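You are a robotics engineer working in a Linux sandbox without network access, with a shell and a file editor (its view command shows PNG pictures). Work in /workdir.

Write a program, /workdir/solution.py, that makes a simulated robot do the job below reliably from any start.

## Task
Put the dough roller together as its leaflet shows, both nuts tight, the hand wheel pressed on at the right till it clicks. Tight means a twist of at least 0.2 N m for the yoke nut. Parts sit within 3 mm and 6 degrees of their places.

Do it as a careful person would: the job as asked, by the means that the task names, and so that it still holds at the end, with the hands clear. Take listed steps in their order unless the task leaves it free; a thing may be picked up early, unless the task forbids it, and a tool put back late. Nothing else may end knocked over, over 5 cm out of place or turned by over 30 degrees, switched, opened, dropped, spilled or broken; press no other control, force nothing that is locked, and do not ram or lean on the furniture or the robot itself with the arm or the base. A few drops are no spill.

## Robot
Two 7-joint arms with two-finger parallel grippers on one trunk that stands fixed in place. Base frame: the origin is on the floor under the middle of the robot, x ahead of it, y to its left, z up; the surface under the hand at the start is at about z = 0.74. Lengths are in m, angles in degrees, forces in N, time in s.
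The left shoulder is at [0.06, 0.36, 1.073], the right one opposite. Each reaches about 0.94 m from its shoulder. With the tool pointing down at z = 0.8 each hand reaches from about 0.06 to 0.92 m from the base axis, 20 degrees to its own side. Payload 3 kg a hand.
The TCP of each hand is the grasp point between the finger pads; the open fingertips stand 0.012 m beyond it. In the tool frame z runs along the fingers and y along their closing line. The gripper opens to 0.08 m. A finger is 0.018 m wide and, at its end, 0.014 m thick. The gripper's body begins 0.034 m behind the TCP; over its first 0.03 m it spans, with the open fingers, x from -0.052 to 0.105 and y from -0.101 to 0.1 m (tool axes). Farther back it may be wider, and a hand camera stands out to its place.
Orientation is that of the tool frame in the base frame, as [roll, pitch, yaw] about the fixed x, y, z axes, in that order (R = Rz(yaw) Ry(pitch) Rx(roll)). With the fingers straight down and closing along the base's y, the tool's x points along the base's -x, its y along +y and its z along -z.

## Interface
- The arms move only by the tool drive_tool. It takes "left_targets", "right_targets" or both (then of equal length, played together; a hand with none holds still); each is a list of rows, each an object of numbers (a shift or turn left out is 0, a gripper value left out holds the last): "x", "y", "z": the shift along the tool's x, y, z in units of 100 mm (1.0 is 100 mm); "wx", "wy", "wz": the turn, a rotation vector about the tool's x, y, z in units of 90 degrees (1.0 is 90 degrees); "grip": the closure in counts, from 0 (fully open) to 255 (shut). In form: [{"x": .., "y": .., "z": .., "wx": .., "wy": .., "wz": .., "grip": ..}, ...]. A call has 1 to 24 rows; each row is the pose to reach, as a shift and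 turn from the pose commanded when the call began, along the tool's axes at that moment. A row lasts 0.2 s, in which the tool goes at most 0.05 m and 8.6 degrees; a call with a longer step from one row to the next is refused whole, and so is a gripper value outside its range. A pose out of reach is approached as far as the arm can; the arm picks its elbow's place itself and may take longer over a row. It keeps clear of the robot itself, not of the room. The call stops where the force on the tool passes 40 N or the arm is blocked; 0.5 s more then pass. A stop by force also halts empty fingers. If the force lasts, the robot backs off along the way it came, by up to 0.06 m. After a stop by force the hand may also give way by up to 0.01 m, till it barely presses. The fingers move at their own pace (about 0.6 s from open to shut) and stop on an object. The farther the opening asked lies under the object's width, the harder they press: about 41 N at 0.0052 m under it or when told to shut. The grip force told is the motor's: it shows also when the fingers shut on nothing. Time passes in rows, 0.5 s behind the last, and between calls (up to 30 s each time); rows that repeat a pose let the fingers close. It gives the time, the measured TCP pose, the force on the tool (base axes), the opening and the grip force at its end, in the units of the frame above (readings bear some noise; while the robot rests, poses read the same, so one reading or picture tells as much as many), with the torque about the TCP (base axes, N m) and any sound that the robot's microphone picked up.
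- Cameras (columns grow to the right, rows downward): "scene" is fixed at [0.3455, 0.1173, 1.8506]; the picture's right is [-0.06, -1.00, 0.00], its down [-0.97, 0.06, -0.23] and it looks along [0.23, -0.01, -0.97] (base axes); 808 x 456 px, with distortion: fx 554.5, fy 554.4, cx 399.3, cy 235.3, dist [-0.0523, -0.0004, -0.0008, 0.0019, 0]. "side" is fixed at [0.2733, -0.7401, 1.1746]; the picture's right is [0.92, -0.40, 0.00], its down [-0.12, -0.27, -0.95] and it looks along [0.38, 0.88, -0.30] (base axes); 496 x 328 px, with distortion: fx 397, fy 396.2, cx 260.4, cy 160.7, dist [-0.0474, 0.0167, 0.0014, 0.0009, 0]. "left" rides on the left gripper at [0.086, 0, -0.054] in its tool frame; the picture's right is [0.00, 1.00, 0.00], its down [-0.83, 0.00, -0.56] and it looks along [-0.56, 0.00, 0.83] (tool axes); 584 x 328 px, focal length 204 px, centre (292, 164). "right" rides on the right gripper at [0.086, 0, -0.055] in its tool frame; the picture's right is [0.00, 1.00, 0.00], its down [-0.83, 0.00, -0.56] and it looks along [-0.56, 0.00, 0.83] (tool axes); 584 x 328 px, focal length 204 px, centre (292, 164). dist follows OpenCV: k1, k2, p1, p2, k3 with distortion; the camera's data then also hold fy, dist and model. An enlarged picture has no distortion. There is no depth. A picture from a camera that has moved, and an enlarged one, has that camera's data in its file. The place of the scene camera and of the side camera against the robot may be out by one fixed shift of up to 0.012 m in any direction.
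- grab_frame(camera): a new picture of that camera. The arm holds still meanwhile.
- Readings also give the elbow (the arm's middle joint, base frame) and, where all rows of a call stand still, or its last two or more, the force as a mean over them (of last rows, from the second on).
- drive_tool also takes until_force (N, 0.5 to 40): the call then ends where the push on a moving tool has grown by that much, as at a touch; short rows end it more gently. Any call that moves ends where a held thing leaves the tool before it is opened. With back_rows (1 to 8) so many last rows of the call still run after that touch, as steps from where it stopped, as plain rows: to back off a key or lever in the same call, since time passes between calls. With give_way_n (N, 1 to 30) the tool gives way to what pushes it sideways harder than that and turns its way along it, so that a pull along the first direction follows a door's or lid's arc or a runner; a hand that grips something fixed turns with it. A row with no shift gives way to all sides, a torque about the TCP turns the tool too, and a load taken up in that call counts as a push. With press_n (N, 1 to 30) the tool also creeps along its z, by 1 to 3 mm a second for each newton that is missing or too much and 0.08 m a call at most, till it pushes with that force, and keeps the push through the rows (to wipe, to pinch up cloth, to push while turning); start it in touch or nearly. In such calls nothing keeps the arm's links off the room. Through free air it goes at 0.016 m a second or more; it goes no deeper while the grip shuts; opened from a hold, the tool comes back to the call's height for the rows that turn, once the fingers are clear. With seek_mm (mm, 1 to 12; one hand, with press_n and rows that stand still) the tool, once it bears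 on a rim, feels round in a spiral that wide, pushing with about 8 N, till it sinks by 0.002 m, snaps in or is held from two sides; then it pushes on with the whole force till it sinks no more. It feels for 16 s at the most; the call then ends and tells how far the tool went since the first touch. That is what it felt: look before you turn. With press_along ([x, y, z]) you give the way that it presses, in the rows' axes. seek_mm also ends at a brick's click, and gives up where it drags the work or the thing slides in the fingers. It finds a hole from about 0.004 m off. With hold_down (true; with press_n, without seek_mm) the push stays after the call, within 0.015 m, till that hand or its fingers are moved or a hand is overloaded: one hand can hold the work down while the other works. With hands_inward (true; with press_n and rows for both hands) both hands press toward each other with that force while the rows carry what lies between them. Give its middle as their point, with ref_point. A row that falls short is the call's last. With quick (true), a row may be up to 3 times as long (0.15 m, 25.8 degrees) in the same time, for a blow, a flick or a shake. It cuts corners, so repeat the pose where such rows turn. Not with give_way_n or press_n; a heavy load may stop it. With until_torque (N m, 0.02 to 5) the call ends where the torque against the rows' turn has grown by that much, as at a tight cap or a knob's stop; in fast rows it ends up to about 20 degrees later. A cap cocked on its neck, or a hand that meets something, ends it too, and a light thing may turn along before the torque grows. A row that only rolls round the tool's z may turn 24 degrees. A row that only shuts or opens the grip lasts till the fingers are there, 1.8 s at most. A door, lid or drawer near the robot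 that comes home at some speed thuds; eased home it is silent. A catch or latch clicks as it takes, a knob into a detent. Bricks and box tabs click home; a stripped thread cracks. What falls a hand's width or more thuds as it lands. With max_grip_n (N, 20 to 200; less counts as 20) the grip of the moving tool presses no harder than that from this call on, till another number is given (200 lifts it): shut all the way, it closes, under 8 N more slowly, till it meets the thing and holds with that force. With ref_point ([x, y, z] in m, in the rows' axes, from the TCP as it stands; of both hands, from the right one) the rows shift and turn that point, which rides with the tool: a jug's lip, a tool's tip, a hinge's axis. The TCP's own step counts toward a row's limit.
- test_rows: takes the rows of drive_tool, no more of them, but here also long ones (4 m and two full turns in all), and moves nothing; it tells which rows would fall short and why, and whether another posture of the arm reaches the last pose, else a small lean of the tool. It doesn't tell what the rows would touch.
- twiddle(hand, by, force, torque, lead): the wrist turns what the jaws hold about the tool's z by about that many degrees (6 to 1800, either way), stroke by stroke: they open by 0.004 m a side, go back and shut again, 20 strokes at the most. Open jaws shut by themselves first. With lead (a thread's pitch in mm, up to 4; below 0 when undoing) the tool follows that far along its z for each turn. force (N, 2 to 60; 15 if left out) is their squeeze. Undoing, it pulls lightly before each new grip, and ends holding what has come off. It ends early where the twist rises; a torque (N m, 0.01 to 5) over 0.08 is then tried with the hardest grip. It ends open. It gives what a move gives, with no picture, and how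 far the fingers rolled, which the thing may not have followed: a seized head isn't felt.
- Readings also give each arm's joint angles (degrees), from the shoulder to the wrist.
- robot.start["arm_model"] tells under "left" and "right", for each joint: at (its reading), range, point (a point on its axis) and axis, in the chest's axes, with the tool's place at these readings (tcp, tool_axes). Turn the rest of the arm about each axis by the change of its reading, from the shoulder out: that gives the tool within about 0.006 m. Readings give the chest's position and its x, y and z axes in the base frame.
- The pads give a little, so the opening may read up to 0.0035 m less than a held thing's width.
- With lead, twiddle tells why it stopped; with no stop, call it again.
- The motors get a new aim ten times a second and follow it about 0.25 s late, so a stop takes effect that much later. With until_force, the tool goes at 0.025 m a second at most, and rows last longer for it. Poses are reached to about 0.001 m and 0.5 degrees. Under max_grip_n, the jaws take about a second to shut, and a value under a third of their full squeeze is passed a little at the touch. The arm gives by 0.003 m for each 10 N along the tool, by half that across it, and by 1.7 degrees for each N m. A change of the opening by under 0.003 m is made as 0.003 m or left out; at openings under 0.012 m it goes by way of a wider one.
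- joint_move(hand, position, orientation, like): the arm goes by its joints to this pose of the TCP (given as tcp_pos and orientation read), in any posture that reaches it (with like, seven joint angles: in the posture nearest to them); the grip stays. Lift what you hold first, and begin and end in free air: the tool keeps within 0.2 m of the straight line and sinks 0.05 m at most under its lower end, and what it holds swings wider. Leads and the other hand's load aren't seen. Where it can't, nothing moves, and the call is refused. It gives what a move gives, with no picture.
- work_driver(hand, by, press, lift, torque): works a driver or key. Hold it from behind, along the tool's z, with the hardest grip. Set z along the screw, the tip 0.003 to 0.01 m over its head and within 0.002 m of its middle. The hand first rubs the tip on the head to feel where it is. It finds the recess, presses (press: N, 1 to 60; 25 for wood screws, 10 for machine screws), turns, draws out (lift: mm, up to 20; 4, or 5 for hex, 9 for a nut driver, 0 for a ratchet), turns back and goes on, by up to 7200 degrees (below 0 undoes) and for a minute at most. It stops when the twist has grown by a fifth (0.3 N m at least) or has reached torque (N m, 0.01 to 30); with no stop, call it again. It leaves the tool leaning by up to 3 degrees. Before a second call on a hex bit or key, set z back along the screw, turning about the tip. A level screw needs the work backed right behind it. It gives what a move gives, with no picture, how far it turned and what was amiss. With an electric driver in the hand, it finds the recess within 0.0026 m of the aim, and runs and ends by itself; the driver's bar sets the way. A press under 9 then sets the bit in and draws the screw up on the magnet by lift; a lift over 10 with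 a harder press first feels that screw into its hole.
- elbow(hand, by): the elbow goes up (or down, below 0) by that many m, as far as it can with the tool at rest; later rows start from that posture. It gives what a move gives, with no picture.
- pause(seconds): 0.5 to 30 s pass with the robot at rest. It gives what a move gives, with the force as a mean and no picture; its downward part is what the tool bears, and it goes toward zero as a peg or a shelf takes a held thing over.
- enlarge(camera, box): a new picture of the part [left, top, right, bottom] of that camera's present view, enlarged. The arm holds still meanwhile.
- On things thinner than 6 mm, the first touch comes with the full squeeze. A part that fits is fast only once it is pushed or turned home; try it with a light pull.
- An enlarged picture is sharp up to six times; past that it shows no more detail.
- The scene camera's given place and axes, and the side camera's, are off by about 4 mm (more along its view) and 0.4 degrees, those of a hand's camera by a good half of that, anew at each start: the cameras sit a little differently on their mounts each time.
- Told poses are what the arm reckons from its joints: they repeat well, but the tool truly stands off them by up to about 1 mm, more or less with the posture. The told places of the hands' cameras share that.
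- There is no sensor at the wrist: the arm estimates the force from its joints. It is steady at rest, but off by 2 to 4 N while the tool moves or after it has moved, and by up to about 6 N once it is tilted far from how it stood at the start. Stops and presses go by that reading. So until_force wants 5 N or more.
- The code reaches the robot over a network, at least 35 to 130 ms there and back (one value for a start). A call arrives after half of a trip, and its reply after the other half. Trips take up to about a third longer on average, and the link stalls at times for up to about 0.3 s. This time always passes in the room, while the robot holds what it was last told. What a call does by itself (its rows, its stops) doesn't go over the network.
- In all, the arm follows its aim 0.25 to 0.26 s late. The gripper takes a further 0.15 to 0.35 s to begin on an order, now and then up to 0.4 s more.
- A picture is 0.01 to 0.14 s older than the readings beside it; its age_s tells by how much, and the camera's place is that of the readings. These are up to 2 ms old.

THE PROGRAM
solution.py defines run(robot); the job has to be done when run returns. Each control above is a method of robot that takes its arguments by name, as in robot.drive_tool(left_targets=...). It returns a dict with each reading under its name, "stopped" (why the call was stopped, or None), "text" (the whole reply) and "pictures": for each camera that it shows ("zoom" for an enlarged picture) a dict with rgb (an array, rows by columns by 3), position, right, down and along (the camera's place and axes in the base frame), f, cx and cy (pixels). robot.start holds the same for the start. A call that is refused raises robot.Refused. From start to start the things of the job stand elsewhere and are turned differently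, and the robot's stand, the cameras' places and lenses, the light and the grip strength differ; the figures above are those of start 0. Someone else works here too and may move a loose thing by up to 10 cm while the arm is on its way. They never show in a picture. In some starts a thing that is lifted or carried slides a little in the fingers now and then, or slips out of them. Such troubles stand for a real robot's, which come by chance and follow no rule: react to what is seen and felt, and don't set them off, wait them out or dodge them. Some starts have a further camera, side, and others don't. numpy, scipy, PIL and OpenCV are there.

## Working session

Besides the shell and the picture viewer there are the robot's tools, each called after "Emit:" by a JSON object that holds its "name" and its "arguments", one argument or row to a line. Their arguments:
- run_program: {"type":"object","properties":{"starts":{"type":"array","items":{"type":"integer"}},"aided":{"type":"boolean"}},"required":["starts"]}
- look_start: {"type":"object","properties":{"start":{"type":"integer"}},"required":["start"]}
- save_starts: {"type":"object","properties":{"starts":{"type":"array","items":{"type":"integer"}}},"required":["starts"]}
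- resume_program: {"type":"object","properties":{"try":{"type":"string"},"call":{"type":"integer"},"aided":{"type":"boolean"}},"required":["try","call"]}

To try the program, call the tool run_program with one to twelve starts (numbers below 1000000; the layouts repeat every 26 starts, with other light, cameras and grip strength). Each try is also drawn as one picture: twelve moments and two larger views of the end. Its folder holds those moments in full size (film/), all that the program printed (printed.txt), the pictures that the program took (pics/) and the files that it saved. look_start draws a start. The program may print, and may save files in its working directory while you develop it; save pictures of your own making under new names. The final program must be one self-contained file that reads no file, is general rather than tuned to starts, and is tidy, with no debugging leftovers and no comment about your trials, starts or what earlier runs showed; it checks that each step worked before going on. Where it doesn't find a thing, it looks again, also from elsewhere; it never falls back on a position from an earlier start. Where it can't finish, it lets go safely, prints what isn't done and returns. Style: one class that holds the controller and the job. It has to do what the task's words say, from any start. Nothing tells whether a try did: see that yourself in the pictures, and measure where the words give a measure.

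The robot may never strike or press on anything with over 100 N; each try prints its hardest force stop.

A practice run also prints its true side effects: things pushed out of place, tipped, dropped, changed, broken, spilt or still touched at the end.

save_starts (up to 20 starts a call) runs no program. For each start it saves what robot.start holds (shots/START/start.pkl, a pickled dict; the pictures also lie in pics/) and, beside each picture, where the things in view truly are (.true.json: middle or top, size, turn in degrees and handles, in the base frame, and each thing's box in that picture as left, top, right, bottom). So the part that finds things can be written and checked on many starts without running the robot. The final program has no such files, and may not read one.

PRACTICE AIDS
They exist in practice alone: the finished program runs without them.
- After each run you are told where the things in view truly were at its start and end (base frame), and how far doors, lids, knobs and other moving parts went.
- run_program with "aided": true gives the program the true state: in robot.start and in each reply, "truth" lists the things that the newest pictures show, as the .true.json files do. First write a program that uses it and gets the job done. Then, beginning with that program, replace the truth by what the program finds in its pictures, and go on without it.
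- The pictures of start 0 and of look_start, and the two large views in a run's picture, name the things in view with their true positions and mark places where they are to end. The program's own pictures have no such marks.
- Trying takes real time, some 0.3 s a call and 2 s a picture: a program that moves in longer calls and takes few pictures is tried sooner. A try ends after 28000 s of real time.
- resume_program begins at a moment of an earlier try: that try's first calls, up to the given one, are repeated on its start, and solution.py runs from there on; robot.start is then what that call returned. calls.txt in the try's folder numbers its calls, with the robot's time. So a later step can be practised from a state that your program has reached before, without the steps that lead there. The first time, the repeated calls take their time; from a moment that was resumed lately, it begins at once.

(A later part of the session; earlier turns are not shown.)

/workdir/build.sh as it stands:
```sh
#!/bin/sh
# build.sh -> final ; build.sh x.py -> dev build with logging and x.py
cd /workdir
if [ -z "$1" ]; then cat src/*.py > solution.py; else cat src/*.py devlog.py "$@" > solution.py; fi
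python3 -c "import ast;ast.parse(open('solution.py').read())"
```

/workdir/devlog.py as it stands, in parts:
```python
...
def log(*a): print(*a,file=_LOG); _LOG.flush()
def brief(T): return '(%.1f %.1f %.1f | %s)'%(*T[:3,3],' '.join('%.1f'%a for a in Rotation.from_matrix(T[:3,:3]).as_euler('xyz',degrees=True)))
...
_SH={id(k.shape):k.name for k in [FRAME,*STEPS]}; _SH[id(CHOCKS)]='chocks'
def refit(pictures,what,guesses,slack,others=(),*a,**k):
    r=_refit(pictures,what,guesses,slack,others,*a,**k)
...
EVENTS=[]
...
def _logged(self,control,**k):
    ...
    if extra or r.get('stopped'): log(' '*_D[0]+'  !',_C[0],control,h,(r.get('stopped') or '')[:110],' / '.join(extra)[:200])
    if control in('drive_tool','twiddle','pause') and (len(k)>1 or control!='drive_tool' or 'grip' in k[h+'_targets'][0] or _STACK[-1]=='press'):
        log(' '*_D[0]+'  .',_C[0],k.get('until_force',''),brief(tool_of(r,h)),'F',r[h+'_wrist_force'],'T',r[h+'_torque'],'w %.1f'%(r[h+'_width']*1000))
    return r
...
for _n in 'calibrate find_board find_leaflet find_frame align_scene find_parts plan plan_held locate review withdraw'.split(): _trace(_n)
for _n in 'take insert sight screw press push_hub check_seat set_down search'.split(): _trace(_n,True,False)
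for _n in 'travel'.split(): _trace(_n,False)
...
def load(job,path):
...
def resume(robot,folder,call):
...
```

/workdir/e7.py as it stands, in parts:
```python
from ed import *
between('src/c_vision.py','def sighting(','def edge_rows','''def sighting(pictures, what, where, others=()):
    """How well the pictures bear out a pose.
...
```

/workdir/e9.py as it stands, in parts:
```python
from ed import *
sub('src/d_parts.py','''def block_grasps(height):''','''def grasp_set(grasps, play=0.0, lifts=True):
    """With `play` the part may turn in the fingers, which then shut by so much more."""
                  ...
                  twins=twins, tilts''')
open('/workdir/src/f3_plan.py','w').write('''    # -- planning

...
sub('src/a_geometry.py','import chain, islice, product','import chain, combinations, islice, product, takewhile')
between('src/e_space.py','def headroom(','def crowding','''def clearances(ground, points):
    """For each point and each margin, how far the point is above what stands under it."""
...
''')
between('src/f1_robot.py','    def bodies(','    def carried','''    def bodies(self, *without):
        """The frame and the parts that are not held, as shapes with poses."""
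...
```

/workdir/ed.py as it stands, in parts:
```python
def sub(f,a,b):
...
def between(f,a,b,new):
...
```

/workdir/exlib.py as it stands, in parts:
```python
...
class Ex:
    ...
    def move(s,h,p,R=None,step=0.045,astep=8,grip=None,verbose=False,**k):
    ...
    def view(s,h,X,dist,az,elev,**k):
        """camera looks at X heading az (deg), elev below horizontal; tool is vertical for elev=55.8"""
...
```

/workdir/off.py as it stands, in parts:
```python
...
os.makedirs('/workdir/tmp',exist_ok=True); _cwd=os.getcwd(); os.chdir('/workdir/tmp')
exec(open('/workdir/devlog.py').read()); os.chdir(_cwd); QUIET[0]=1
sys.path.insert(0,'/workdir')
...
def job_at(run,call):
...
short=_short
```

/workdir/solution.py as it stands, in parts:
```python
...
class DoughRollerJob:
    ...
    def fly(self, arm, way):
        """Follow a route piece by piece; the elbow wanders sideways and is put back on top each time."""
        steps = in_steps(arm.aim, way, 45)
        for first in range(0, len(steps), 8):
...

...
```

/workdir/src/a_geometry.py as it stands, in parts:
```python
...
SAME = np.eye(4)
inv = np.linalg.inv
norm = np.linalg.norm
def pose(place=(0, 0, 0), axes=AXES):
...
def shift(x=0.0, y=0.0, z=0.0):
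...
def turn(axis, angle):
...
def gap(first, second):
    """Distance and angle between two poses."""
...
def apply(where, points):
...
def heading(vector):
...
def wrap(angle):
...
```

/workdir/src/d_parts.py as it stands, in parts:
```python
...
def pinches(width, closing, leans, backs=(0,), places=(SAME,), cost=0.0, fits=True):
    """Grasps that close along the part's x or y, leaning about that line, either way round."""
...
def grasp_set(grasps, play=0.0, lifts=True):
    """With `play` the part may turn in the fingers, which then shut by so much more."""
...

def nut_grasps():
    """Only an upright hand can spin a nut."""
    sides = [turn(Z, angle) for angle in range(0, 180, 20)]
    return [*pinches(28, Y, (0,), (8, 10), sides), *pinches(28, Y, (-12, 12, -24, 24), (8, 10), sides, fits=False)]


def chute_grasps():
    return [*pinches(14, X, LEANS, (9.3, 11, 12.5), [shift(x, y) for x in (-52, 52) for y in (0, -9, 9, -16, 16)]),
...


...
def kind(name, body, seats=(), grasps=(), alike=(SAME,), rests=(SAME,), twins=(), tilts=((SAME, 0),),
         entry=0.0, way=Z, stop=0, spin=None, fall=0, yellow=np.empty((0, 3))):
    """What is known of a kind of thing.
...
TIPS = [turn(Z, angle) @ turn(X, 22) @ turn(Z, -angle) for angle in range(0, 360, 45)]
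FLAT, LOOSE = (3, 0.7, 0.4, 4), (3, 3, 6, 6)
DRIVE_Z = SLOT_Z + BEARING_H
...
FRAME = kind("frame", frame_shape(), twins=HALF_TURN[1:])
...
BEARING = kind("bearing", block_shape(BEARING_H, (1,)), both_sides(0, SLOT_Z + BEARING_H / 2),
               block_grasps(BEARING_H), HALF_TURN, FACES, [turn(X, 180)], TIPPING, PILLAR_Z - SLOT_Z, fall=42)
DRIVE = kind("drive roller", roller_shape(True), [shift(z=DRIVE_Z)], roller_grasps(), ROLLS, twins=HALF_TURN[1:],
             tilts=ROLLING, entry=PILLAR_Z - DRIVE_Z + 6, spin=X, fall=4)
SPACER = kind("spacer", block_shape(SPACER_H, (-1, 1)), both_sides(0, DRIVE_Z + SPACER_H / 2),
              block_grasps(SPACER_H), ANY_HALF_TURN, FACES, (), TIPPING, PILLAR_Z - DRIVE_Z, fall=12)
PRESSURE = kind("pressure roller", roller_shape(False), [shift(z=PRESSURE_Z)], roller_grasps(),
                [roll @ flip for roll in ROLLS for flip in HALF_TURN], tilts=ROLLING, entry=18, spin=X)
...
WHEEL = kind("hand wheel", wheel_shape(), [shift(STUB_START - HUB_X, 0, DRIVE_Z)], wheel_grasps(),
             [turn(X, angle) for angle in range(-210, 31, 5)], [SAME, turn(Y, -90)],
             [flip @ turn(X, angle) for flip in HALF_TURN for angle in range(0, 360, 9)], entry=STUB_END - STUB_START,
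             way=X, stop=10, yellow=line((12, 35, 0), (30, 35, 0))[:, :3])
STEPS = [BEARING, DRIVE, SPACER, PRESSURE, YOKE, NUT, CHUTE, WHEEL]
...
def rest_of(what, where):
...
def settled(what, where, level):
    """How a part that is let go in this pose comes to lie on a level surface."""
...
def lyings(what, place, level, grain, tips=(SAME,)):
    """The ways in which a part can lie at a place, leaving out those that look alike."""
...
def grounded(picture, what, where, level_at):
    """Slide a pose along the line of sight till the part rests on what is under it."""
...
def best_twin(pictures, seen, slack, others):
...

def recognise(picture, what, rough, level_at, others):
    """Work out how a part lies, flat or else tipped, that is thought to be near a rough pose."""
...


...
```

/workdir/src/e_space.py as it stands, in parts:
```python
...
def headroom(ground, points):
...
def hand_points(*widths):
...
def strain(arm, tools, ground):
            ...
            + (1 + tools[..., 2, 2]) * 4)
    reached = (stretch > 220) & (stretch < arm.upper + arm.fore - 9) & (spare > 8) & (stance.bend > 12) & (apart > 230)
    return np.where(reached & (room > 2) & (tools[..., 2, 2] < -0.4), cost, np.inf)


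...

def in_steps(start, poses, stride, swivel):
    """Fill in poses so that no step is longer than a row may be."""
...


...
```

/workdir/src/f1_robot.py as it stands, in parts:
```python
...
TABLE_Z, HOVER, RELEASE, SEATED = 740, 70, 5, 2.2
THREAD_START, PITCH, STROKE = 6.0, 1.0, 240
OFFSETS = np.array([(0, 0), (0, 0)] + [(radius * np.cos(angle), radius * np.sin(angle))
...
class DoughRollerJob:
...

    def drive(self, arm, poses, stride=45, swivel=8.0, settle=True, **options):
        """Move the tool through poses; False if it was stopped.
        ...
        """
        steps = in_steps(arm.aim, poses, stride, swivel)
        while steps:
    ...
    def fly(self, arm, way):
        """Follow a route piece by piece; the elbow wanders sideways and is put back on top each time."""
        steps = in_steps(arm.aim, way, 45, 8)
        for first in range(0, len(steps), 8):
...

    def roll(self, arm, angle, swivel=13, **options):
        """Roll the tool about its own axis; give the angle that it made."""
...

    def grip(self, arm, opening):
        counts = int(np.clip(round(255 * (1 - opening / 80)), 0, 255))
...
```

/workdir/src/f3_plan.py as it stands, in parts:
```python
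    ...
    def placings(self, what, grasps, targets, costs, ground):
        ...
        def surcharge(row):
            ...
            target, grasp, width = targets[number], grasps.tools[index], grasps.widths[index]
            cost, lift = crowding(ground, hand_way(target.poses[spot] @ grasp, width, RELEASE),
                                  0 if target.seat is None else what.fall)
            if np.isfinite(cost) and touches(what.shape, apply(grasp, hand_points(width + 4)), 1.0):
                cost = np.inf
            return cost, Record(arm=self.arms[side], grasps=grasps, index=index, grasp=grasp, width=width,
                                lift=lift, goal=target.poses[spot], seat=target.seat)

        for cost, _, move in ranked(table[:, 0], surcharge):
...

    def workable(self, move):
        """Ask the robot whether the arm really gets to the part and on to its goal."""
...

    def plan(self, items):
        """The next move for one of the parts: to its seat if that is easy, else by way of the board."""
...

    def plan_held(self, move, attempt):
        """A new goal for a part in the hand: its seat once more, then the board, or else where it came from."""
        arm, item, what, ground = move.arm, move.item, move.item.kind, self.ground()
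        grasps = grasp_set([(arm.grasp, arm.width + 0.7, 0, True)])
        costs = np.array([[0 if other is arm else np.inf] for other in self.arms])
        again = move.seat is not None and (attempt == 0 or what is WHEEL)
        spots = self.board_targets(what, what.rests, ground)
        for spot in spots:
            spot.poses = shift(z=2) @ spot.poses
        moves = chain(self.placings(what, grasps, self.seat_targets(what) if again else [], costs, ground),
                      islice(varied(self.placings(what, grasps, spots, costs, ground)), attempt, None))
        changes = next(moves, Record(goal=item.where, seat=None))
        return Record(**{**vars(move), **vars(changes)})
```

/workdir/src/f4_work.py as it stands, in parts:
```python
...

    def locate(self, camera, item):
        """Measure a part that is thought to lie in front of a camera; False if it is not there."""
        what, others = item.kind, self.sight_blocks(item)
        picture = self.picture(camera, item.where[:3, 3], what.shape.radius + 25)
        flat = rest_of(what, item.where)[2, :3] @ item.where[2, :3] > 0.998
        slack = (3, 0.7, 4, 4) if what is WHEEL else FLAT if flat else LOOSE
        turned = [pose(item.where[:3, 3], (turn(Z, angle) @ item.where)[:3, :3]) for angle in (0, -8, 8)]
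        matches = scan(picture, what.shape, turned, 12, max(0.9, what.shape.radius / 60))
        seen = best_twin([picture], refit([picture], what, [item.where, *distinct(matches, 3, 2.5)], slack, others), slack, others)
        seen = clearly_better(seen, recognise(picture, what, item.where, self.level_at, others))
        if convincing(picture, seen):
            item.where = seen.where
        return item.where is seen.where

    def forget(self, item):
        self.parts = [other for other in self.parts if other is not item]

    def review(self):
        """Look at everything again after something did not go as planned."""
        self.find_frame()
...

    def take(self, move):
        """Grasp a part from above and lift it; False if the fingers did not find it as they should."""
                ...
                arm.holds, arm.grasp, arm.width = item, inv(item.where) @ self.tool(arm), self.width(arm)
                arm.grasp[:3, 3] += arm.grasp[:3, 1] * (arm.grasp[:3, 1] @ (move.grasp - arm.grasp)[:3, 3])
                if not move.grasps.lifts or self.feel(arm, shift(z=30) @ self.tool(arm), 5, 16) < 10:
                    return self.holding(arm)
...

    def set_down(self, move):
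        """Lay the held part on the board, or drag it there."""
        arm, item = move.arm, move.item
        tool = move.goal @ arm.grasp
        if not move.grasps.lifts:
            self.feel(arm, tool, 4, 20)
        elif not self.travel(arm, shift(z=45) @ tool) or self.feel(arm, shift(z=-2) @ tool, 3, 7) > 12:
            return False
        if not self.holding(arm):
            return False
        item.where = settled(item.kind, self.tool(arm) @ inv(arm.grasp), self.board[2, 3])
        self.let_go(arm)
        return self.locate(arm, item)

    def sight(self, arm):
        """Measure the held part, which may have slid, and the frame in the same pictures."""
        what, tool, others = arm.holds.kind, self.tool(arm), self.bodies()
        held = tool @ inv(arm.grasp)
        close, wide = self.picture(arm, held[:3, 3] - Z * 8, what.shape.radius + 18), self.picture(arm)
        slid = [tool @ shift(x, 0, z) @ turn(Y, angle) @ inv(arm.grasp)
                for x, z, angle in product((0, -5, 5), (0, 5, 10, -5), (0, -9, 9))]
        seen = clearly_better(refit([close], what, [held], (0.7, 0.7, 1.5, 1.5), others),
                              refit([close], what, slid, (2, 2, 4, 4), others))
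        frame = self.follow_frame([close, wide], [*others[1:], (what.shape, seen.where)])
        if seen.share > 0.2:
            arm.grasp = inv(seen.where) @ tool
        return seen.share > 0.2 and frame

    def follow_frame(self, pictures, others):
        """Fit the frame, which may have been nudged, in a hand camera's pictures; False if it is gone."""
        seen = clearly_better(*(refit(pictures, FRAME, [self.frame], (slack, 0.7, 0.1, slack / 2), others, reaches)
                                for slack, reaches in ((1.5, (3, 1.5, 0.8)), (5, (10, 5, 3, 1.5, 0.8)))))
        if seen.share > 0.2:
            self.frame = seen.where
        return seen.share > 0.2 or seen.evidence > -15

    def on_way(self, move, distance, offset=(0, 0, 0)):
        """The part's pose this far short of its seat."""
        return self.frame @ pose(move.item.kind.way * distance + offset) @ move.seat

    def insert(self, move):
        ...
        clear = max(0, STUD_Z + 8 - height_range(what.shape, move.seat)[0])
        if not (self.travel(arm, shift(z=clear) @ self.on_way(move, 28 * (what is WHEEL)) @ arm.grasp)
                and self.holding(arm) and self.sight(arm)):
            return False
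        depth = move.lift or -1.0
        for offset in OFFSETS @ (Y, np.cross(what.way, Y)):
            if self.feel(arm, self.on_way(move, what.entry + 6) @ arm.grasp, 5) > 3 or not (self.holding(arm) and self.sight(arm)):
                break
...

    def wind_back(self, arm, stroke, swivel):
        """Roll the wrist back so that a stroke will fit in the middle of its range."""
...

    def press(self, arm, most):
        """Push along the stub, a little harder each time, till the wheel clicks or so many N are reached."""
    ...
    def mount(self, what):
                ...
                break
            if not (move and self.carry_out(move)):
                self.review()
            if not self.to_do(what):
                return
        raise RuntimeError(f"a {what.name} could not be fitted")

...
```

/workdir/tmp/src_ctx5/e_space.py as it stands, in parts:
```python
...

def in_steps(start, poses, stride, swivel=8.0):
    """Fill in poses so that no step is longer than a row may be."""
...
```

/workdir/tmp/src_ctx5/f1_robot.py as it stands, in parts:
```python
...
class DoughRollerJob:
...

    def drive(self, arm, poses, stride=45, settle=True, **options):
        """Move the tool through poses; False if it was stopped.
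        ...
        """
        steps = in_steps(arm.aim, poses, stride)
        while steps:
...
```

```bash
cd /workdir; python3 - <<'E'
from ed import *
sub('src/e_space.py','(apart > 230)','(apart > 200)')
# ---- planner
sub('src/f3_plan.py','''            cost, lift = crowding(ground, hand_way(target.poses[spot] @ grasp, width, RELEASE),
                                  0 if target.seat is None else what.fall)
            if np.isfinite(cost) and touches(what.shape, apply(grasp, hand_points(width + 4)), 1.0):
                cost = np.inf
            return cost, Record(arm=self.arms[side], grasps=grasps, index=index, grasp=grasp, width=width,
                                lift=lift, goal=target.poses[spot], seat=target.seat)
''','''            arm, goal, seating = self.arms[side], target.poses[spot], target.seat is not None
            run_up = (0, 10, 20, 30) if seating and what is WHEEL else (0,)
            points = np.vstack([hand_way(goal @ shift(x) @ grasp, width, RELEASE) for x in run_up])
            cost, lift = crowding(ground, points, what.fall * seating)
            if np.isfinite(cost) and not arm.holds and touches(what.shape, apply(grasp, hand_points(width + 4)), 1.0):
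                cost = np.inf
            glancing = max(0, (goal @ grasp @ arm.mount)[2, 2] + 0.7) * 12 * seating
            return cost + glancing, Record(arm=arm, grasps=grasps, index=index, grasp=grasp, width=width,
                                           lift=lift, goal=goal, seat=target.seat)
''')
between('src/f3_plan.py','    def workable','    def plan(self','''    def shunned(self, arm, tool):
        """Whether the arm has already failed at much the same pose."""
        return any(other is arm and np.less(gap(tool, failed), (6, 12)).all() for other, failed in self.setbacks)

    def workable(self, move):
        """Ask the robot whether the arm really gets to the part and on to its goal."""
        arm = move.arm
        pick, place = move.item.where @ move.grasp, shift(z=move.lift) @ move.goal @ move.grasp
        if self.shunned(arm, pick) or self.shunned(arm, place):
            return False
        self.make_way(arm)
        ground, points = self.ground(), hand_points(move.opening)
        there = route(arm, arm.aim, backed_off(pick, HOVER), ground, points)
        onward = route(arm, pick, shift(z=50) @ place, ground, points) if move.grasps.lifts else [pick]
        return self.in_reach(arm, [*thinned(there, 10), pick, *thinned(onward, 12), place])

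''')
between('src/f3_plan.py','    def plan_held','','''    def plan_held(self, move, attempt):
        """A new goal for a part in the hand: a seat once more, then the board, or else where it came from."""
        arm, item, what, ground = move.arm, move.item, move.item.kind, self.ground()
        if attempt or move.seat is None:
            self.setbacks.append((arm, shift(z=move.lift) @ move.goal @ move.grasp))
        grasps = grasp_set([(arm.grasp, arm.width + 0.7, 0, True)])
        costs = np.array([[0 if other is arm else np.inf] for other in self.arms])
        again = move.seat is not None and attempt < (3 if what is WHEEL else 1)
        spots = self.board_targets(what, what.rests, ground) if what is not WHEEL else []
        for spot in spots:
            spot.poses = shift(z=2) @ spot.poses
        moves = chain(*(islice(self.placings(what, grasps, targets, costs, ground), 300)
                        for targets in (self.seat_targets(what) * again, spots)))
        changes = next((new for new in moves if not self.shunned(arm, shift(z=new.lift) @ new.goal @ new.grasp)),
                       Record(goal=item.where, seat=None))
        return Record(**{**vars(move), **vars(changes)})

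''')
# ---- vision
between('src/c_vision.py','def refit','','''def refit(pictures, what, guesses, slack, others=(), reaches=(3, 1.5, 0.8), axes=AXES):
    """Fit a kind of thing from each guess.

    `slack` is for shifts across and along the last of the axes, and for turns likewise.
    """
    sightings = []
    for guess in guesses:
        spread = block_diag(axes, axes) * np.repeat(slack, (2, 1, 2, 1))
        if what.spin is not None:
            axis = guess[:3, :3] @ what.spin
            spread[3:] -= np.outer(axis, axis @ spread[3:])
        sightings.append(sighting(pictures, what, fit(pictures, what.shape, guess, spread, others, reaches), others))
    return likeliest(sightings)


''')
between('src/d_parts.py','def recognise','','''def afar(picture, where):
    """From so far off, height and tilt can hardly be told."""
    return norm(picture.view[:3, 3] - where[:3, 3]) > 600


def lies_flat(what, where):
    return rest_of(what, where)[2, :3] @ where[2, :3] > 0.998


def recognise(picture, what, rough, level_at, others):
    """Work out how a part lies, flat or else tipped, that is thought to be near a rough pose."""
    grain, place, far, sightings = max(0.9, what.shape.radius / 45), rough[:3, 3], afar(picture, rough), []
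    for tips, slack in (([SAME], PLANAR if far else FLAT), (TIPS, LOOSE)):
        matches = scan(picture, what.shape, lyings(what, place, level_at(place), grain, tips), 20, grain)
        guesses = [grounded(picture, what, guess, level_at) for guess in (rough, *distinct(matches, 8, 2.5))]
        sightings.append(best_twin([picture], refit([picture], what, guesses, slack, others), slack, others))
        if sightings[0].share > (0.2 if far and what.shape.radius > 50 else 0.6):
            break
    seen = clearly_better(sightings[0], sightings[-1])
    if far:
        seen.where = grounded(picture, what, seen.where, level_at)
    return seen


def convincing(picture, seen):
    """Enough of the part shows, only spacers are blue, and the drive roller has its stub."""
    if seen.kind is DRIVE:
        return seen.share > 0.27 and seen.evidence > max(40, sighting([picture], PRESSURE, seen.where).evidence)
    if seen.share < (0.22 if seen.evidence > 80 else 0.36):
        return False
    rim = edge_pixels(picture, seen.kind.shape, seen.where)[0]
    red, _, blue = np.median(colours(picture, 0.7 * rim + 0.3 * seen.where[:3, 3]), axis=0)
    return seen.kind not in (BEARING, SPACER) or (blue > red) == (seen.kind is SPACER)

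''')
sub('src/d_parts.py','FLAT, LOOSE = (3, 0.7, 0.4, 4), (3, 3, 6, 6)','PLANAR, FLAT, LOOSE = (3, 0, 0, 4), (3, 0.7, 0.4, 4), (3, 3, 6, 6)')
# ---- handling
between('src/f4_work.py','    def locate','    def forget','''    def locate(self, camera, item):
        """Measure a part that is thought to lie in front of a camera; False if it is not there."""
        what, others = item.kind, self.sight_blocks(item)
        picture = self.picture(camera, item.where[:3, 3], what.shape.radius + 25)
        slack = (3, 0.7, 4, 4) if what is WHEEL else FLAT if lies_flat(what, item.where) else LOOSE
        if afar(picture, item.where):
            slack = PLANAR
        turned = [pose(item.where[:3, 3], (turn(Z, angle) @ item.where)[:3, :3]) for angle in (0, -8, 8)]
        matches = scan(picture, what.shape, turned, 12, max(0.9, what.shape.radius / 60))
        seen = refit([picture], what, [item.where, *distinct(matches, 3, 2.5)], slack, others)
        unmoved = np.less(gap(seen.where, item.where), (4, 4)).all() and seen.share > 0.2 and seen.evidence > 30
        if unmoved and slack is PLANAR:
            return True
        seen = clearly_better(best_twin([picture], seen, slack, others), recognise(picture, what, item.where, self.level_at, others))
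        if unmoved or convincing(picture, seen):
            item.where = seen.where
        return item.where is seen.where

''')
sub('src/f4_work.py','''                arm.grasp[:3, 3] += arm.grasp[:3, 1] * (arm.grasp[:3, 1] @ (move.grasp - arm.grasp)[:3, 3])
''','''                arm.grasp = move.grasp @ pose((inv(move.grasp) @ arm.grasp)[:3, 3] * (1, 0, 1))
''')
between('src/f4_work.py','    def set_down','    def on_way','''    def set_down(self, move):
        """Lay the held part on the board, or drag it there."""
        arm, item = move.arm, move.item
        if not move.grasps.lifts:
            self.feel(arm, move.goal @ arm.grasp, 4, 20)
        elif not (self.travel(arm, shift(z=45) @ move.goal @ arm.grasp) and self.holding(arm)):
            return False
        else:
            self.sight_held(arm)
            if self.feel(arm, shift(z=-2) @ move.goal @ arm.grasp, 3, 7) > 12:
                return False
        if not self.holding(arm):
            return False
        item.where = settled(item.kind, self.tool(arm) @ inv(arm.grasp), self.board[2, 3])
        self.let_go(arm)
        return self.locate(arm, item)

    def sight_held(self, arm):
        """Measure the held part, which may have slid or swivelled between the pads; give the picture if it shows."""
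        what, tool, others = arm.holds.kind, self.tool(arm), self.bodies()
        held, axes = tool @ inv(arm.grasp), tool[:3, [2, 0, 1]]
        picture = self.picture(arm, held[:3, 3] - Z * 8, what.shape.radius + 18)
        slid = [tool @ shift(x, 0, z) @ turn(Y, angle) @ inv(arm.grasp)
                for x, z, angle in product((0, -5, 5), (0, 5, 10, -5), (0, -9, 9))]
        wobble = 2 if what is WHEEL else 0.4
        seen = clearly_better(refit([picture], what, [held], (0.7, 0.5, wobble, 1.5), others, axes=axes),
                              refit([picture], what, slid, (2, 0.5, 2 * wobble, 4), others, axes=axes))
        if seen.share > 0.2:
            arm.grasp = inv(seen.where) @ tool
            return picture
        return None

    def sight(self, arm):
        """Measure the held part and the frame in the same pictures; False if either does not show."""
        close = self.holding(arm) and self.sight_held(arm)
        held = arm.holds and (arm.holds.kind.shape, self.tool(arm) @ inv(arm.grasp))
        return bool(close) and self.follow_frame([close, self.picture(arm)], [*self.bodies()[1:], held])

    def follow_frame(self, pictures, others):
        """Fit the frame, which may have been nudged, in a hand camera's pictures; False if it is gone."""
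        seen = refit(pictures, FRAME, [self.frame], (1.5, 0.7, 0.1, 0.3), others)
        nudged = refit(pictures, FRAME, [self.frame], (5, 0.7, 0.1, 2.5), others, (10, 5, 3, 1.5, 0.8))
        if nudged.evidence > 50:
            seen = clearly_better(seen, nudged)
        if seen.share > 0.2 and seen.evidence > 10:
            self.frame = seen.where
        return seen.share > 0.2 or seen.evidence > -15

''')
sub('src/f4_work.py','''        if not (self.travel(arm, shift(z=clear) @ self.on_way(move, 28 * (what is WHEEL)) @ arm.grasp)
                and self.holding(arm) and self.sight(arm)):
''','''        if not (self.travel(arm, shift(z=clear) @ self.on_way(move, 28 * (what is WHEEL)) @ arm.grasp) and self.sight(arm)):
''')
sub('src/f4_work.py','or not (self.holding(arm) and self.sight(arm)):','or not self.sight(arm):')
sub('src/f4_work.py','''            if not (move and self.carry_out(move)):
                self.review()
''','''            if not (move and self.carry_out(move)):
                self.review()
            if dead_ends > 1:
                self.inspect(what)
''')
sub('src/f4_work.py','''    def take(self''','''    def inspect(self, what):
        """Look from close by at the loose parts of a kind for which no move was found."""
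        self.setbacks = []
        for item in self.loose():
            for arm in islice(self.viewpoints(item.where[:3, 3], 250), item.kind is what):
                if not self.locate(arm, item):
                    self.forget(item)

    def take(self''')
sub('devlog.py',"'take insert sight screw press","'take insert sight start_thread screw press")
sub('devlog.py',"if control in('drive_tool','twiddle','pause') and (len(k)>1","if control in('drive_tool','pause') and (len(k)>1 or _STACK[-1] in('screw','start_thread')")
sub('devlog.py',"'w %.1f'%(r[h+'_width']*1000))","'w %.1f'%(r[h+'_width']*1000),k.get('until_torque',''),*([np.round(r[h+'_joint angles']).astype(int)] if _STACK[-1] in('screw','start_thread') else []))")
E
./build.sh empty.py; cat > t25.py <<'E'
from off import *
for run,call in (('025_start8',853),('025_start12',379),('025_start6',297),('025_start11',514),('025_start9',481),('025_start8',241 )):
    try: job=job_at(run,call)
    except Exception as e: print(run,call,e); continue
    what=next(w for w in STEPS if job.to_do(w)); t=time.time()
    m=job.plan([i for i in job.loose() if i.kind is what]); print(run,what.name,short(m) if m else None,'%.0fs'%(time.time()-t))
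    if m: print('    frame',brief(job.frame),'tool',brief(m.goal@m.grasp),'stretch',posture(m.arm,m.goal@m.grasp).stretch)
E
OMP_NUM_THREADS=1 python3 t25.py
```

```text
025_start8 hand wheel <move hand wheel left cost 0.7 lift 0.0 w 11/27 grasp (22.0 37.5 4.3 | -150.0 0.0 -180.0) to S(101.8 0.0 66.7 | 5.0 0.0 0.0)> 2s
    frame (507.2 405.1 752.1 | 0.0 -0.1 -177.2) tool (385.5 362.1 826.5 | -155.0 0.1 2.8) stretch 269.01642699318467
025_start12 hand wheel <move hand wheel left cost 0.2 lift 0.0 w 11/27 grasp (22.7 36.3 4.8 | -164.9 -7.7 177.9) to S(101.8 0.0 66.7 | 15.0 0.0 0.0)> 1s
    frame (524.0 420.2 751.2 | -0.2 0.2 -90.3) tool (557.3 295.2 831.4 | -179.8 -8.2 89.6) stretch 421.0693365343345
025_start6 nut None 17s
025_start11 chute None 2s
025_start9 chute <move chute left cost 0.3 lift 0.0 w 14/30 grasp (-52.0 16.0 9.3 | 180.0 0.0 90.0) to S(0.0 -48.0 84.7 | 0.0 0.0 180.0)> 1s
    frame (667.2 -2.7 751.8 | 0.0 -0.0 -135.4) tool (585.2 6.4 845.8 | -180.0 0.0 134.6) stretch 545.3633567453381
025_start8 241 [Errno 2] No such file or directory: '/workdir/runs/025_start8/state0241.pkl'
```

```bash
cd /workdir; cat > t26.py <<'E'
from off import *
for s in range(13):
    f=sorted(glob.glob('runs/025_start%d/state*'%s) or glob.glob('runs/019_start%d/state*'%s))[0]
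    d=pickle.load(open(f,'rb')); st=pickle.load(open(os.path.dirname(f)+'/start.pkl','rb')); job=DoughRollerJob(Record(start=st))
    F,B=d['frame'],d['board']; L=inv(B)@F
    studs=apply(F,[(-75,19,130),(75,19,130),(120,0,67)])
    print(s,'board (%.0f %.0f) %.0f'%(*B[:2,3],heading(B[:,0])),'frame in board (%.0f %.0f) %.0f'%(*L[:2,3],heading(L[:,0])),'base (%.0f %.0f)'%tuple(F[:2,3]),[np.round([norm((p-a.shoulder)[:2]) for a in job.arms]).astype(int).tolist() for p in studs], 'shoulder in board',[apply(inv(B),a.shoulder)[:2].round().tolist() for a in job.arms])
E
OMP_NUM_THREADS=1 python3 t26.py; grep -n "feel left\|twiddle" runs/025_start6/log.txt | sed -n '/^[0-9]*: */p' | tail -42 | head -14 | cut -c1-210
```

```text
0 board (644 71) -90 frame in board (7 43) -129 base (687 64) [[762, 764], [616, 720], [577, 732]] shoulder in board [[-286.0, -585.0], [434.0, -582.0]]
1 board (650 18) -135 frame in board (3 29) -0 base (668 -4) [[749, 782], [713, 638], [690, 589]] shoulder in board [[174.0, -660.0], [685.0, -152.0]]
2 board (543 70) -90 frame in board (-0 -12) 87 base (531 70) [[479, 602], [613, 705], [661, 727]] shoulder in board [[-293.0, -482.0], [427.0, -486.0]]
3 board (611 -157) -135 frame in board (2 66) -89 base (657 -205) [[897, 643], [747, 564], [702, 564]] shoulder in board [[25.0, -755.0], [534.0, -245.0]]
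4 board (647 21) -135 frame in board (-4 53) 75 base (687 -13) [[675, 738], [805, 741], [836, 729]] shoulder in board [[176.0, -654.0], [685.0, -145.0]]
5 board (444 420) -90 frame in board (-1 31) 0 base (475 421) [[455, 960], [434, 829], [419, 781]] shoulder in board [[60.0, -384.0], [780.0, -384.0]]
6 board (445 390) -90 frame in board (6 -30) 95 base (414 384) [[280, 806], [430, 880], [475, 891]] shoulder in board [[30.0, -385.0], [750.0, -385.0]]
7 board (615 -17) -135 frame in board (60 61) 173 base (617 -102) [[693, 536], [724, 683], [757, 731]] shoulder in board [[123.0, -659.0], [635.0, -153.0]]
8 board (445 369) -90 frame in board (-36 61) -86 base (506 405) [[523, 915], [373, 830], [329, 825]] shoulder in board [[9.0, -385.0], [729.0, -384.0]]
9 board (646 19) -135 frame in board (1 32) -0 base (668 -4) [[748, 782], [713, 637], [689, 589]] shoulder in board [[174.0, -655.0], [683.0, -145.0]]
10 board (647 17) -135 frame in board (0 29) 0 base (667 -4) [[748, 781], [713, 637], [689, 588]] shoulder in board [[172.0, -658.0], [681.0, -148.0]]
11 board (643 71) -90 frame in board (0 33) 0 base (675 71) [[670, 811], [732, 727], [739, 690]] shoulder in board [[-290.0, -583.0], [430.0, -583.0]]
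12 board (494 420) -90 frame in board (-0 31) 0 base (525 421) [[502, 983], [484, 855], [469, 808]] shoulder in board [[61.0, -434.0], [781.0, -433.0]]
252:   feel left 0.6 [ 0.49 -0.29 -0.15] wrist err [-22. -32. -18.] [ 25. -48. -28.] bend 58 str 222 Q left [-35.6, -39.6, 61.2, 173.6, 9.7, 39.4, -77.1]
260:   feel left 0.3 [ 0.28 -0.12 -0.14] wrist err [-26. -36. -20.] [ 27. -54. -32.] bend 55 str 221 Q left [-39.9, -39.3, 67.7, 173.8, 13.8, 36.8, -78.2]
262:   feel left 0.7 [ 0.07  0.4  -0.54] wrist err [-31. -36. -19.] [ 23. -59. -35.] bend 48 str 225 Q left [-52.1, -33.2, 80.8, 173.5, 12.9, 27.6, -74.2]
278:   feel left 0.8 [ 0.12  0.5  -0.66] wrist err [ 45. -33.   5.] [75. 25. -4.] bend 41 str 464 Q left [-156.4, -54.5, 120.9, 121.3, 70.0, 56.9, 9.5]
281:   feel left 0.1 [-0.1   0.01  0.1 ] wrist err [ 43. -34.   5.] [74. 22. -3.] bend 44 str 459 Q left [-153.8, -51.8, 117.1, 122.8, 67.1, 58.7, 11.0]
290:   feel left 0.5 [-0.41  0.25  0.22] wrist err [  9. -51.  -1.] [ 66. -30.  -9.] bend 49 str 298 Q left [-78.0, -33.5, 82.2, 155.6, 46.2, 49.9, -31.5]
298:   feel left 0.2 [ 0.23  0.1  -0.01] wrist err [  9. -51.  -1.] [ 66. -30.  -9.] bend 46 str 297 Q left [-81.1, -32.4, 86.2, 155.8, 47.6, 47.7, -32.2]
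300:   feel left 1.5 [-0.44  0.48 -1.31] wrist err [  9. -52.  -1.] [ 67. -30. -10.] bend 44 str 297 Q left [-84.3, -31.2, 90.0, 155.7, 48.2, 45.5, -32.4]
316:   feel left 1.0 [-0.57 -0.2  -0.77] wrist err [ -3. -42.   7.] [ 43. -40. -11.] bend 61 str 533 Q left [-111.5, -56.3, 126.6, 107.1, 61.9, 72.5, 4.6]
319:   feel left 0.5 [-0.39  0.14 -0.3 ] wrist err [ -4. -41.   7.] [ 42. -40. -10.] bend 64 str 530 Q left [-109.6, -53.4, 123.8, 108.2, 59.7, 74.4, 5.6]
328:   feel left 0.4 [ 0.16  0.36 -0.  ] wrist err [  6. -42.  -1.] [ 50. -27. -20.] bend 74 str 435 Q left [-106.8, -36.9, 100.2, 130.7, 35.5, 72.7, -26.8]
336:   feel left 0.4 [-0.22 -0.29 -0.06] wrist err [  6. -43.  -1.] [ 51. -27. -20.] bend 72 str 434 Q left [-108.4, -37.8, 102.5, 130.9, 36.6, 71.0, -27.5]
338:   feel left 0.8 [-0.1  -0.11 -0.76] wrist err [  6. -44.  -2.] [ 52. -28. -21.] bend 70 str 432 Q left [-110.2, -38.8, 105.1, 131.1, 38.0, 69.6, -28.0]
360:   feel left 0.1 [ 0.12 -0.05  0.05] wrist err [-126. -107.  -66.] [-110.  -93.  -58.] bend 16 str 282 Q left [-49.7, -55.6, 125.3, 162.0, 116.6, 24.4, -188.0]
```

```bash
cd /workdir; python3 - <<'E'
from ed import *
between('src/f1_robot.py','    def roll(self','    def grip(self','')
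sub('src/f1_robot.py','stride=45, swivel=8.0, settle','stride=45, settle')
sub('src/f1_robot.py','in_steps(arm.aim, poses, stride, swivel)','in_steps(arm.aim, poses, stride)')
sub('src/f1_robot.py','in_steps(arm.aim, way, 45, 8)','in_steps(arm.aim, way, 45)')
sub('src/e_space.py','stride, swivel):','stride, swivel=8.0):')
sub('src/f1_robot.py','6.0, 1.0, 240','6.0, 1.0, 192')
between('src/d_parts.py','def nut_grasps','def chute_grasps','''def nut_grasps():
    """An upright hand makes the longest strokes; a leaning one reaches nearer and farther."""
    sides = [turn(Z, angle) for angle in range(0, 180, 20)]
    return [grasp for lean in (0, -12, 12, -24, 24) for grasp in pinches(28, Y, (lean,), (8, 10.5), sides, abs(lean) / 8)]


''')
between('src/f4_work.py','    def wind_back','    def press(self','''    def nut_pose(self, arm):
        return self.tool(arm) @ inv(arm.grasp)

    def centre_nut(self, arm, height):
        """Aim the held nut upright at this height over the spot where the stud has put it."""
        attitude = turn(Z, heading((arm.aim @ inv(arm.grasp))[:2, 0]))
        self.drive(arm, [shift(*self.nut_pose(arm)[:2, 3], height) @ attitude @ arm.grasp], settle=False)

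    def spin(self, arm, angle, **options):
        """Turn the hand clockwise about the axis of its nut; give the angle that it made."""
        nut = arm.aim @ inv(arm.grasp)
        self.drive(arm, [nut @ turn(Z, -angle * k / 8) @ arm.grasp for k in range(1, 9)], settle=False, **options)
        return angle / 2 - wrap(heading((inv(nut) @ arm.aim @ inv(arm.grasp))[:2, 0]) + angle / 2)

    def stroke_for(self, move):
        """The angle at which the longest free stroke round a nut begins, and its length."""
        arm, ground, angles = move.arm, self.ground(move.item), np.arange(-330, 331, 6)
        nut = pose(self.on_way(move, 0)[:3, 3], self.nut_pose(arm)[:3, :3])
        tools = np.array([nut @ turn(Z, -angle) @ arm.grasp for angle in angles])
        rubs = [headroom(ground, apply(tool, PALM_SKIN))[1] < 1 for tool in tools]
        blocked = angles[np.isinf(strain(arm, tools, ground)) | rubs]
        first, last = blocked[blocked < 0].max(initial=-330), blocked[blocked > 0].min(initial=330)
        length = np.clip(last - first - 18, 40, STROKE)
        return (first + last - length) / 2, length

    def start_thread(self, move):
        """Turn a nut back and then forward on its stud, and try with a light pull whether the thread took."""
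        arm, (back, stroke) = move.arm, self.stroke_for(move)
        self.centre_nut(arm, min(self.nut_pose(arm)[2, 3], self.on_way(move, THREAD_START)[2, 3]) - 1.5)
        turned = self.spin(arm, back) + self.spin(arm, stroke, until_torque=0.4)
        height = self.nut_pose(arm)[2, 3]
        self.centre_nut(arm, height + 3.5)
        if self.nut_pose(arm)[2, 3] < height + 1.2:
            return True
        self.spin(arm, -turned)
        return False

    def screw(self, move):
        """Spin a nut down stroke by stroke till the twist holds up; the fingers end open.

        Friction in the wrist can end a stroke too, so an early stop has to come again and again.
        """
        arm, (back, stroke) = move.arm, self.stroke_for(move)
        top, bottom, lead, stops = self.nut_pose(arm)[2, 3], self.on_way(move, 0)[2, 3], 0, 0
        for _ in range(int(360 * (THREAD_START / PITCH + 2) / stroke) + 6):
            self.centre_nut(arm, max(top - lead, bottom))
            self.grip(arm, 40)
            if stops >= (2 if lead > THREAD_START - 1.2 else 5):
                return True
            self.spin(arm, back)
            self.grip(arm, 0)
            if abs(self.width(arm) - arm.width) > 2:
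                break
            back = -self.spin(arm, stroke, until_torque=0.35 if lead < THREAD_START + 0.3 else 0.25)
            lead -= back * PITCH / 360
            stops = stops + 1 if "torque" in (self.reading["stopped"] or "") else 0
        self.grip(arm, 40)
        return False

''')
sub('devlog.py',"if control in('drive_tool','pause') and (len(k)>1 or _STACK[-1] in('screw','start_thread')","if control in('drive_tool','pause') and (len(k)>1 or _STACK[-1] in('screw','start_thread')")
E
cat > x12.py <<'E'
def run(robot):
    s=robot.start; import glob
    job=resume(robot,'/workdir/runs/025_start6',297); job.raise_elbow(job.arms[0],job.tool(job.arms[0])); print(job.joints(job.arms[0]))
    try:
        for what in STEPS[5:]: job.mount(what)
        job.withdraw()
    except Exception: log(traceback.format_exc()); print(traceback.format_exc()[-600:])
    print('calls',_C[0],'sim %.0f'%job.reading['time'],' '.join(EVENTS[:25]))
E
OMP_NUM_THREADS=1 python3 t25.py 2>&1 | sed -n 5,6p; sed -n '295,299p' runs/025_start6/calls.txt | cut -c1-100; ./build.sh empty.py
```

```text
025_start6 nut <move nut left cost 3.2 lift 0.0 w 28/44 grasp (1.3 -1.1 7.8 | 180.0 -12.0 140.0) to S(-75.0 19.2 129.6 | 0.0 0.0 40.0)> 0s
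    frame (412.9 382.2 752.2 | -0.1 0.0 4.9) tool (338.2 395.4 889.6 | -179.9 -12.0 -175.2) stretch 240.26850051413564
295 595.5 s twiddle
296 596.9 s drive_tool
297 597.0 s enlarge
298 597.4 s test_rows
299 597.5 s test_rows
```

```bash
cd /workdir; ./build.sh x12.py
```

```text
(no output)
```

Emit:
{"name": "resume_program", "arguments": {
  "try": "025_start6",
  "call": 297
}}

```text
start 6: the program ran to its end; ended at 1006 s after 247 calls; force stops 0; side effects: none; picture: runs/030_start6/film.png
truly, at the start (base frame, m): roller frame middle [0.413, 0.382, 0.818], turned 5.0 degrees; drive roller middle [0.562, 0.649, 0.772], turned 0.0 degrees; pressure roller middle [0.492, 0.658, 0.772], turned 1.0 degrees; bronze bearing middle [0.633, 0.685, 0.752], turned 10.0 degrees; blue spacer middle [0.326, 0.716, 0.77], turned -93.0 degrees; roller yoke middle [0.558, 0.13, 0.758], turned 22.0 degrees; dough chute middle [0.327, 0.612, 0.759], turned -90.0 degrees; bronze bearing middle [0.346, 0.52, 0.763], turned -123.0 degrees; blue spacer middle [0.277, 0.441, 0.77], turned 4.0 degrees; roller yoke middle [0.33, 0.237, 0.758], turned 25.0 degrees; dough chute middle [0.378, 0.041, 0.759], turned -49.0 degrees; yoke nut middle [0.441, 0.241, 0.759], turned 138.0 degrees; yoke nut middle [0.446, 0.174, 0.759], turned -110.0 degrees; hand wheel middle [0.545, 0.037, 0.792], turned -180.0 degrees; dough roller board middle [0.443, 0.383, 0.755], turned -90.0 degrees
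truly, at the end (base frame, m): roller frame middle [0.413, 0.381, 0.818], turned 5.0 degrees; drive roller middle [0.42, 0.382, 0.819], turned 96.0 degrees; pressure roller middle [0.413, 0.381, 0.855], turned -85.0 degrees; bronze bearing middle [0.338, 0.374, 0.808], turned -175.0 degrees; blue spacer middle [0.487, 0.388, 0.837], turned -174.0 degrees; roller yoke middle [0.487, 0.388, 0.869], turned 5.0 degrees; dough chute middle [0.417, 0.333, 0.837], turned -175.0 degrees; bronze bearing middle [0.488, 0.388, 0.808], turned -174.0 degrees; blue spacer middle [0.338, 0.374, 0.837], turned -175.0 degrees; roller yoke middle [0.338, 0.374, 0.869], turned -174.0 degrees; dough chute middle [0.409, 0.429, 0.837], turned 5.0 degrees; yoke nut middle [0.336, 0.394, 0.882], turned 166.0 degrees; yoke nut middle [0.486, 0.407, 0.882], turned -136.0 degrees; hand wheel middle [0.522, 0.392, 0.819], turned 96.0 degrees; dough roller board middle [0.443, 0.383, 0.755], turned -90.0 degrees
[ -4.4 -10.9  -2.1 149.    0.6  41.7 -70.2]
calls 544 sim 1006
```

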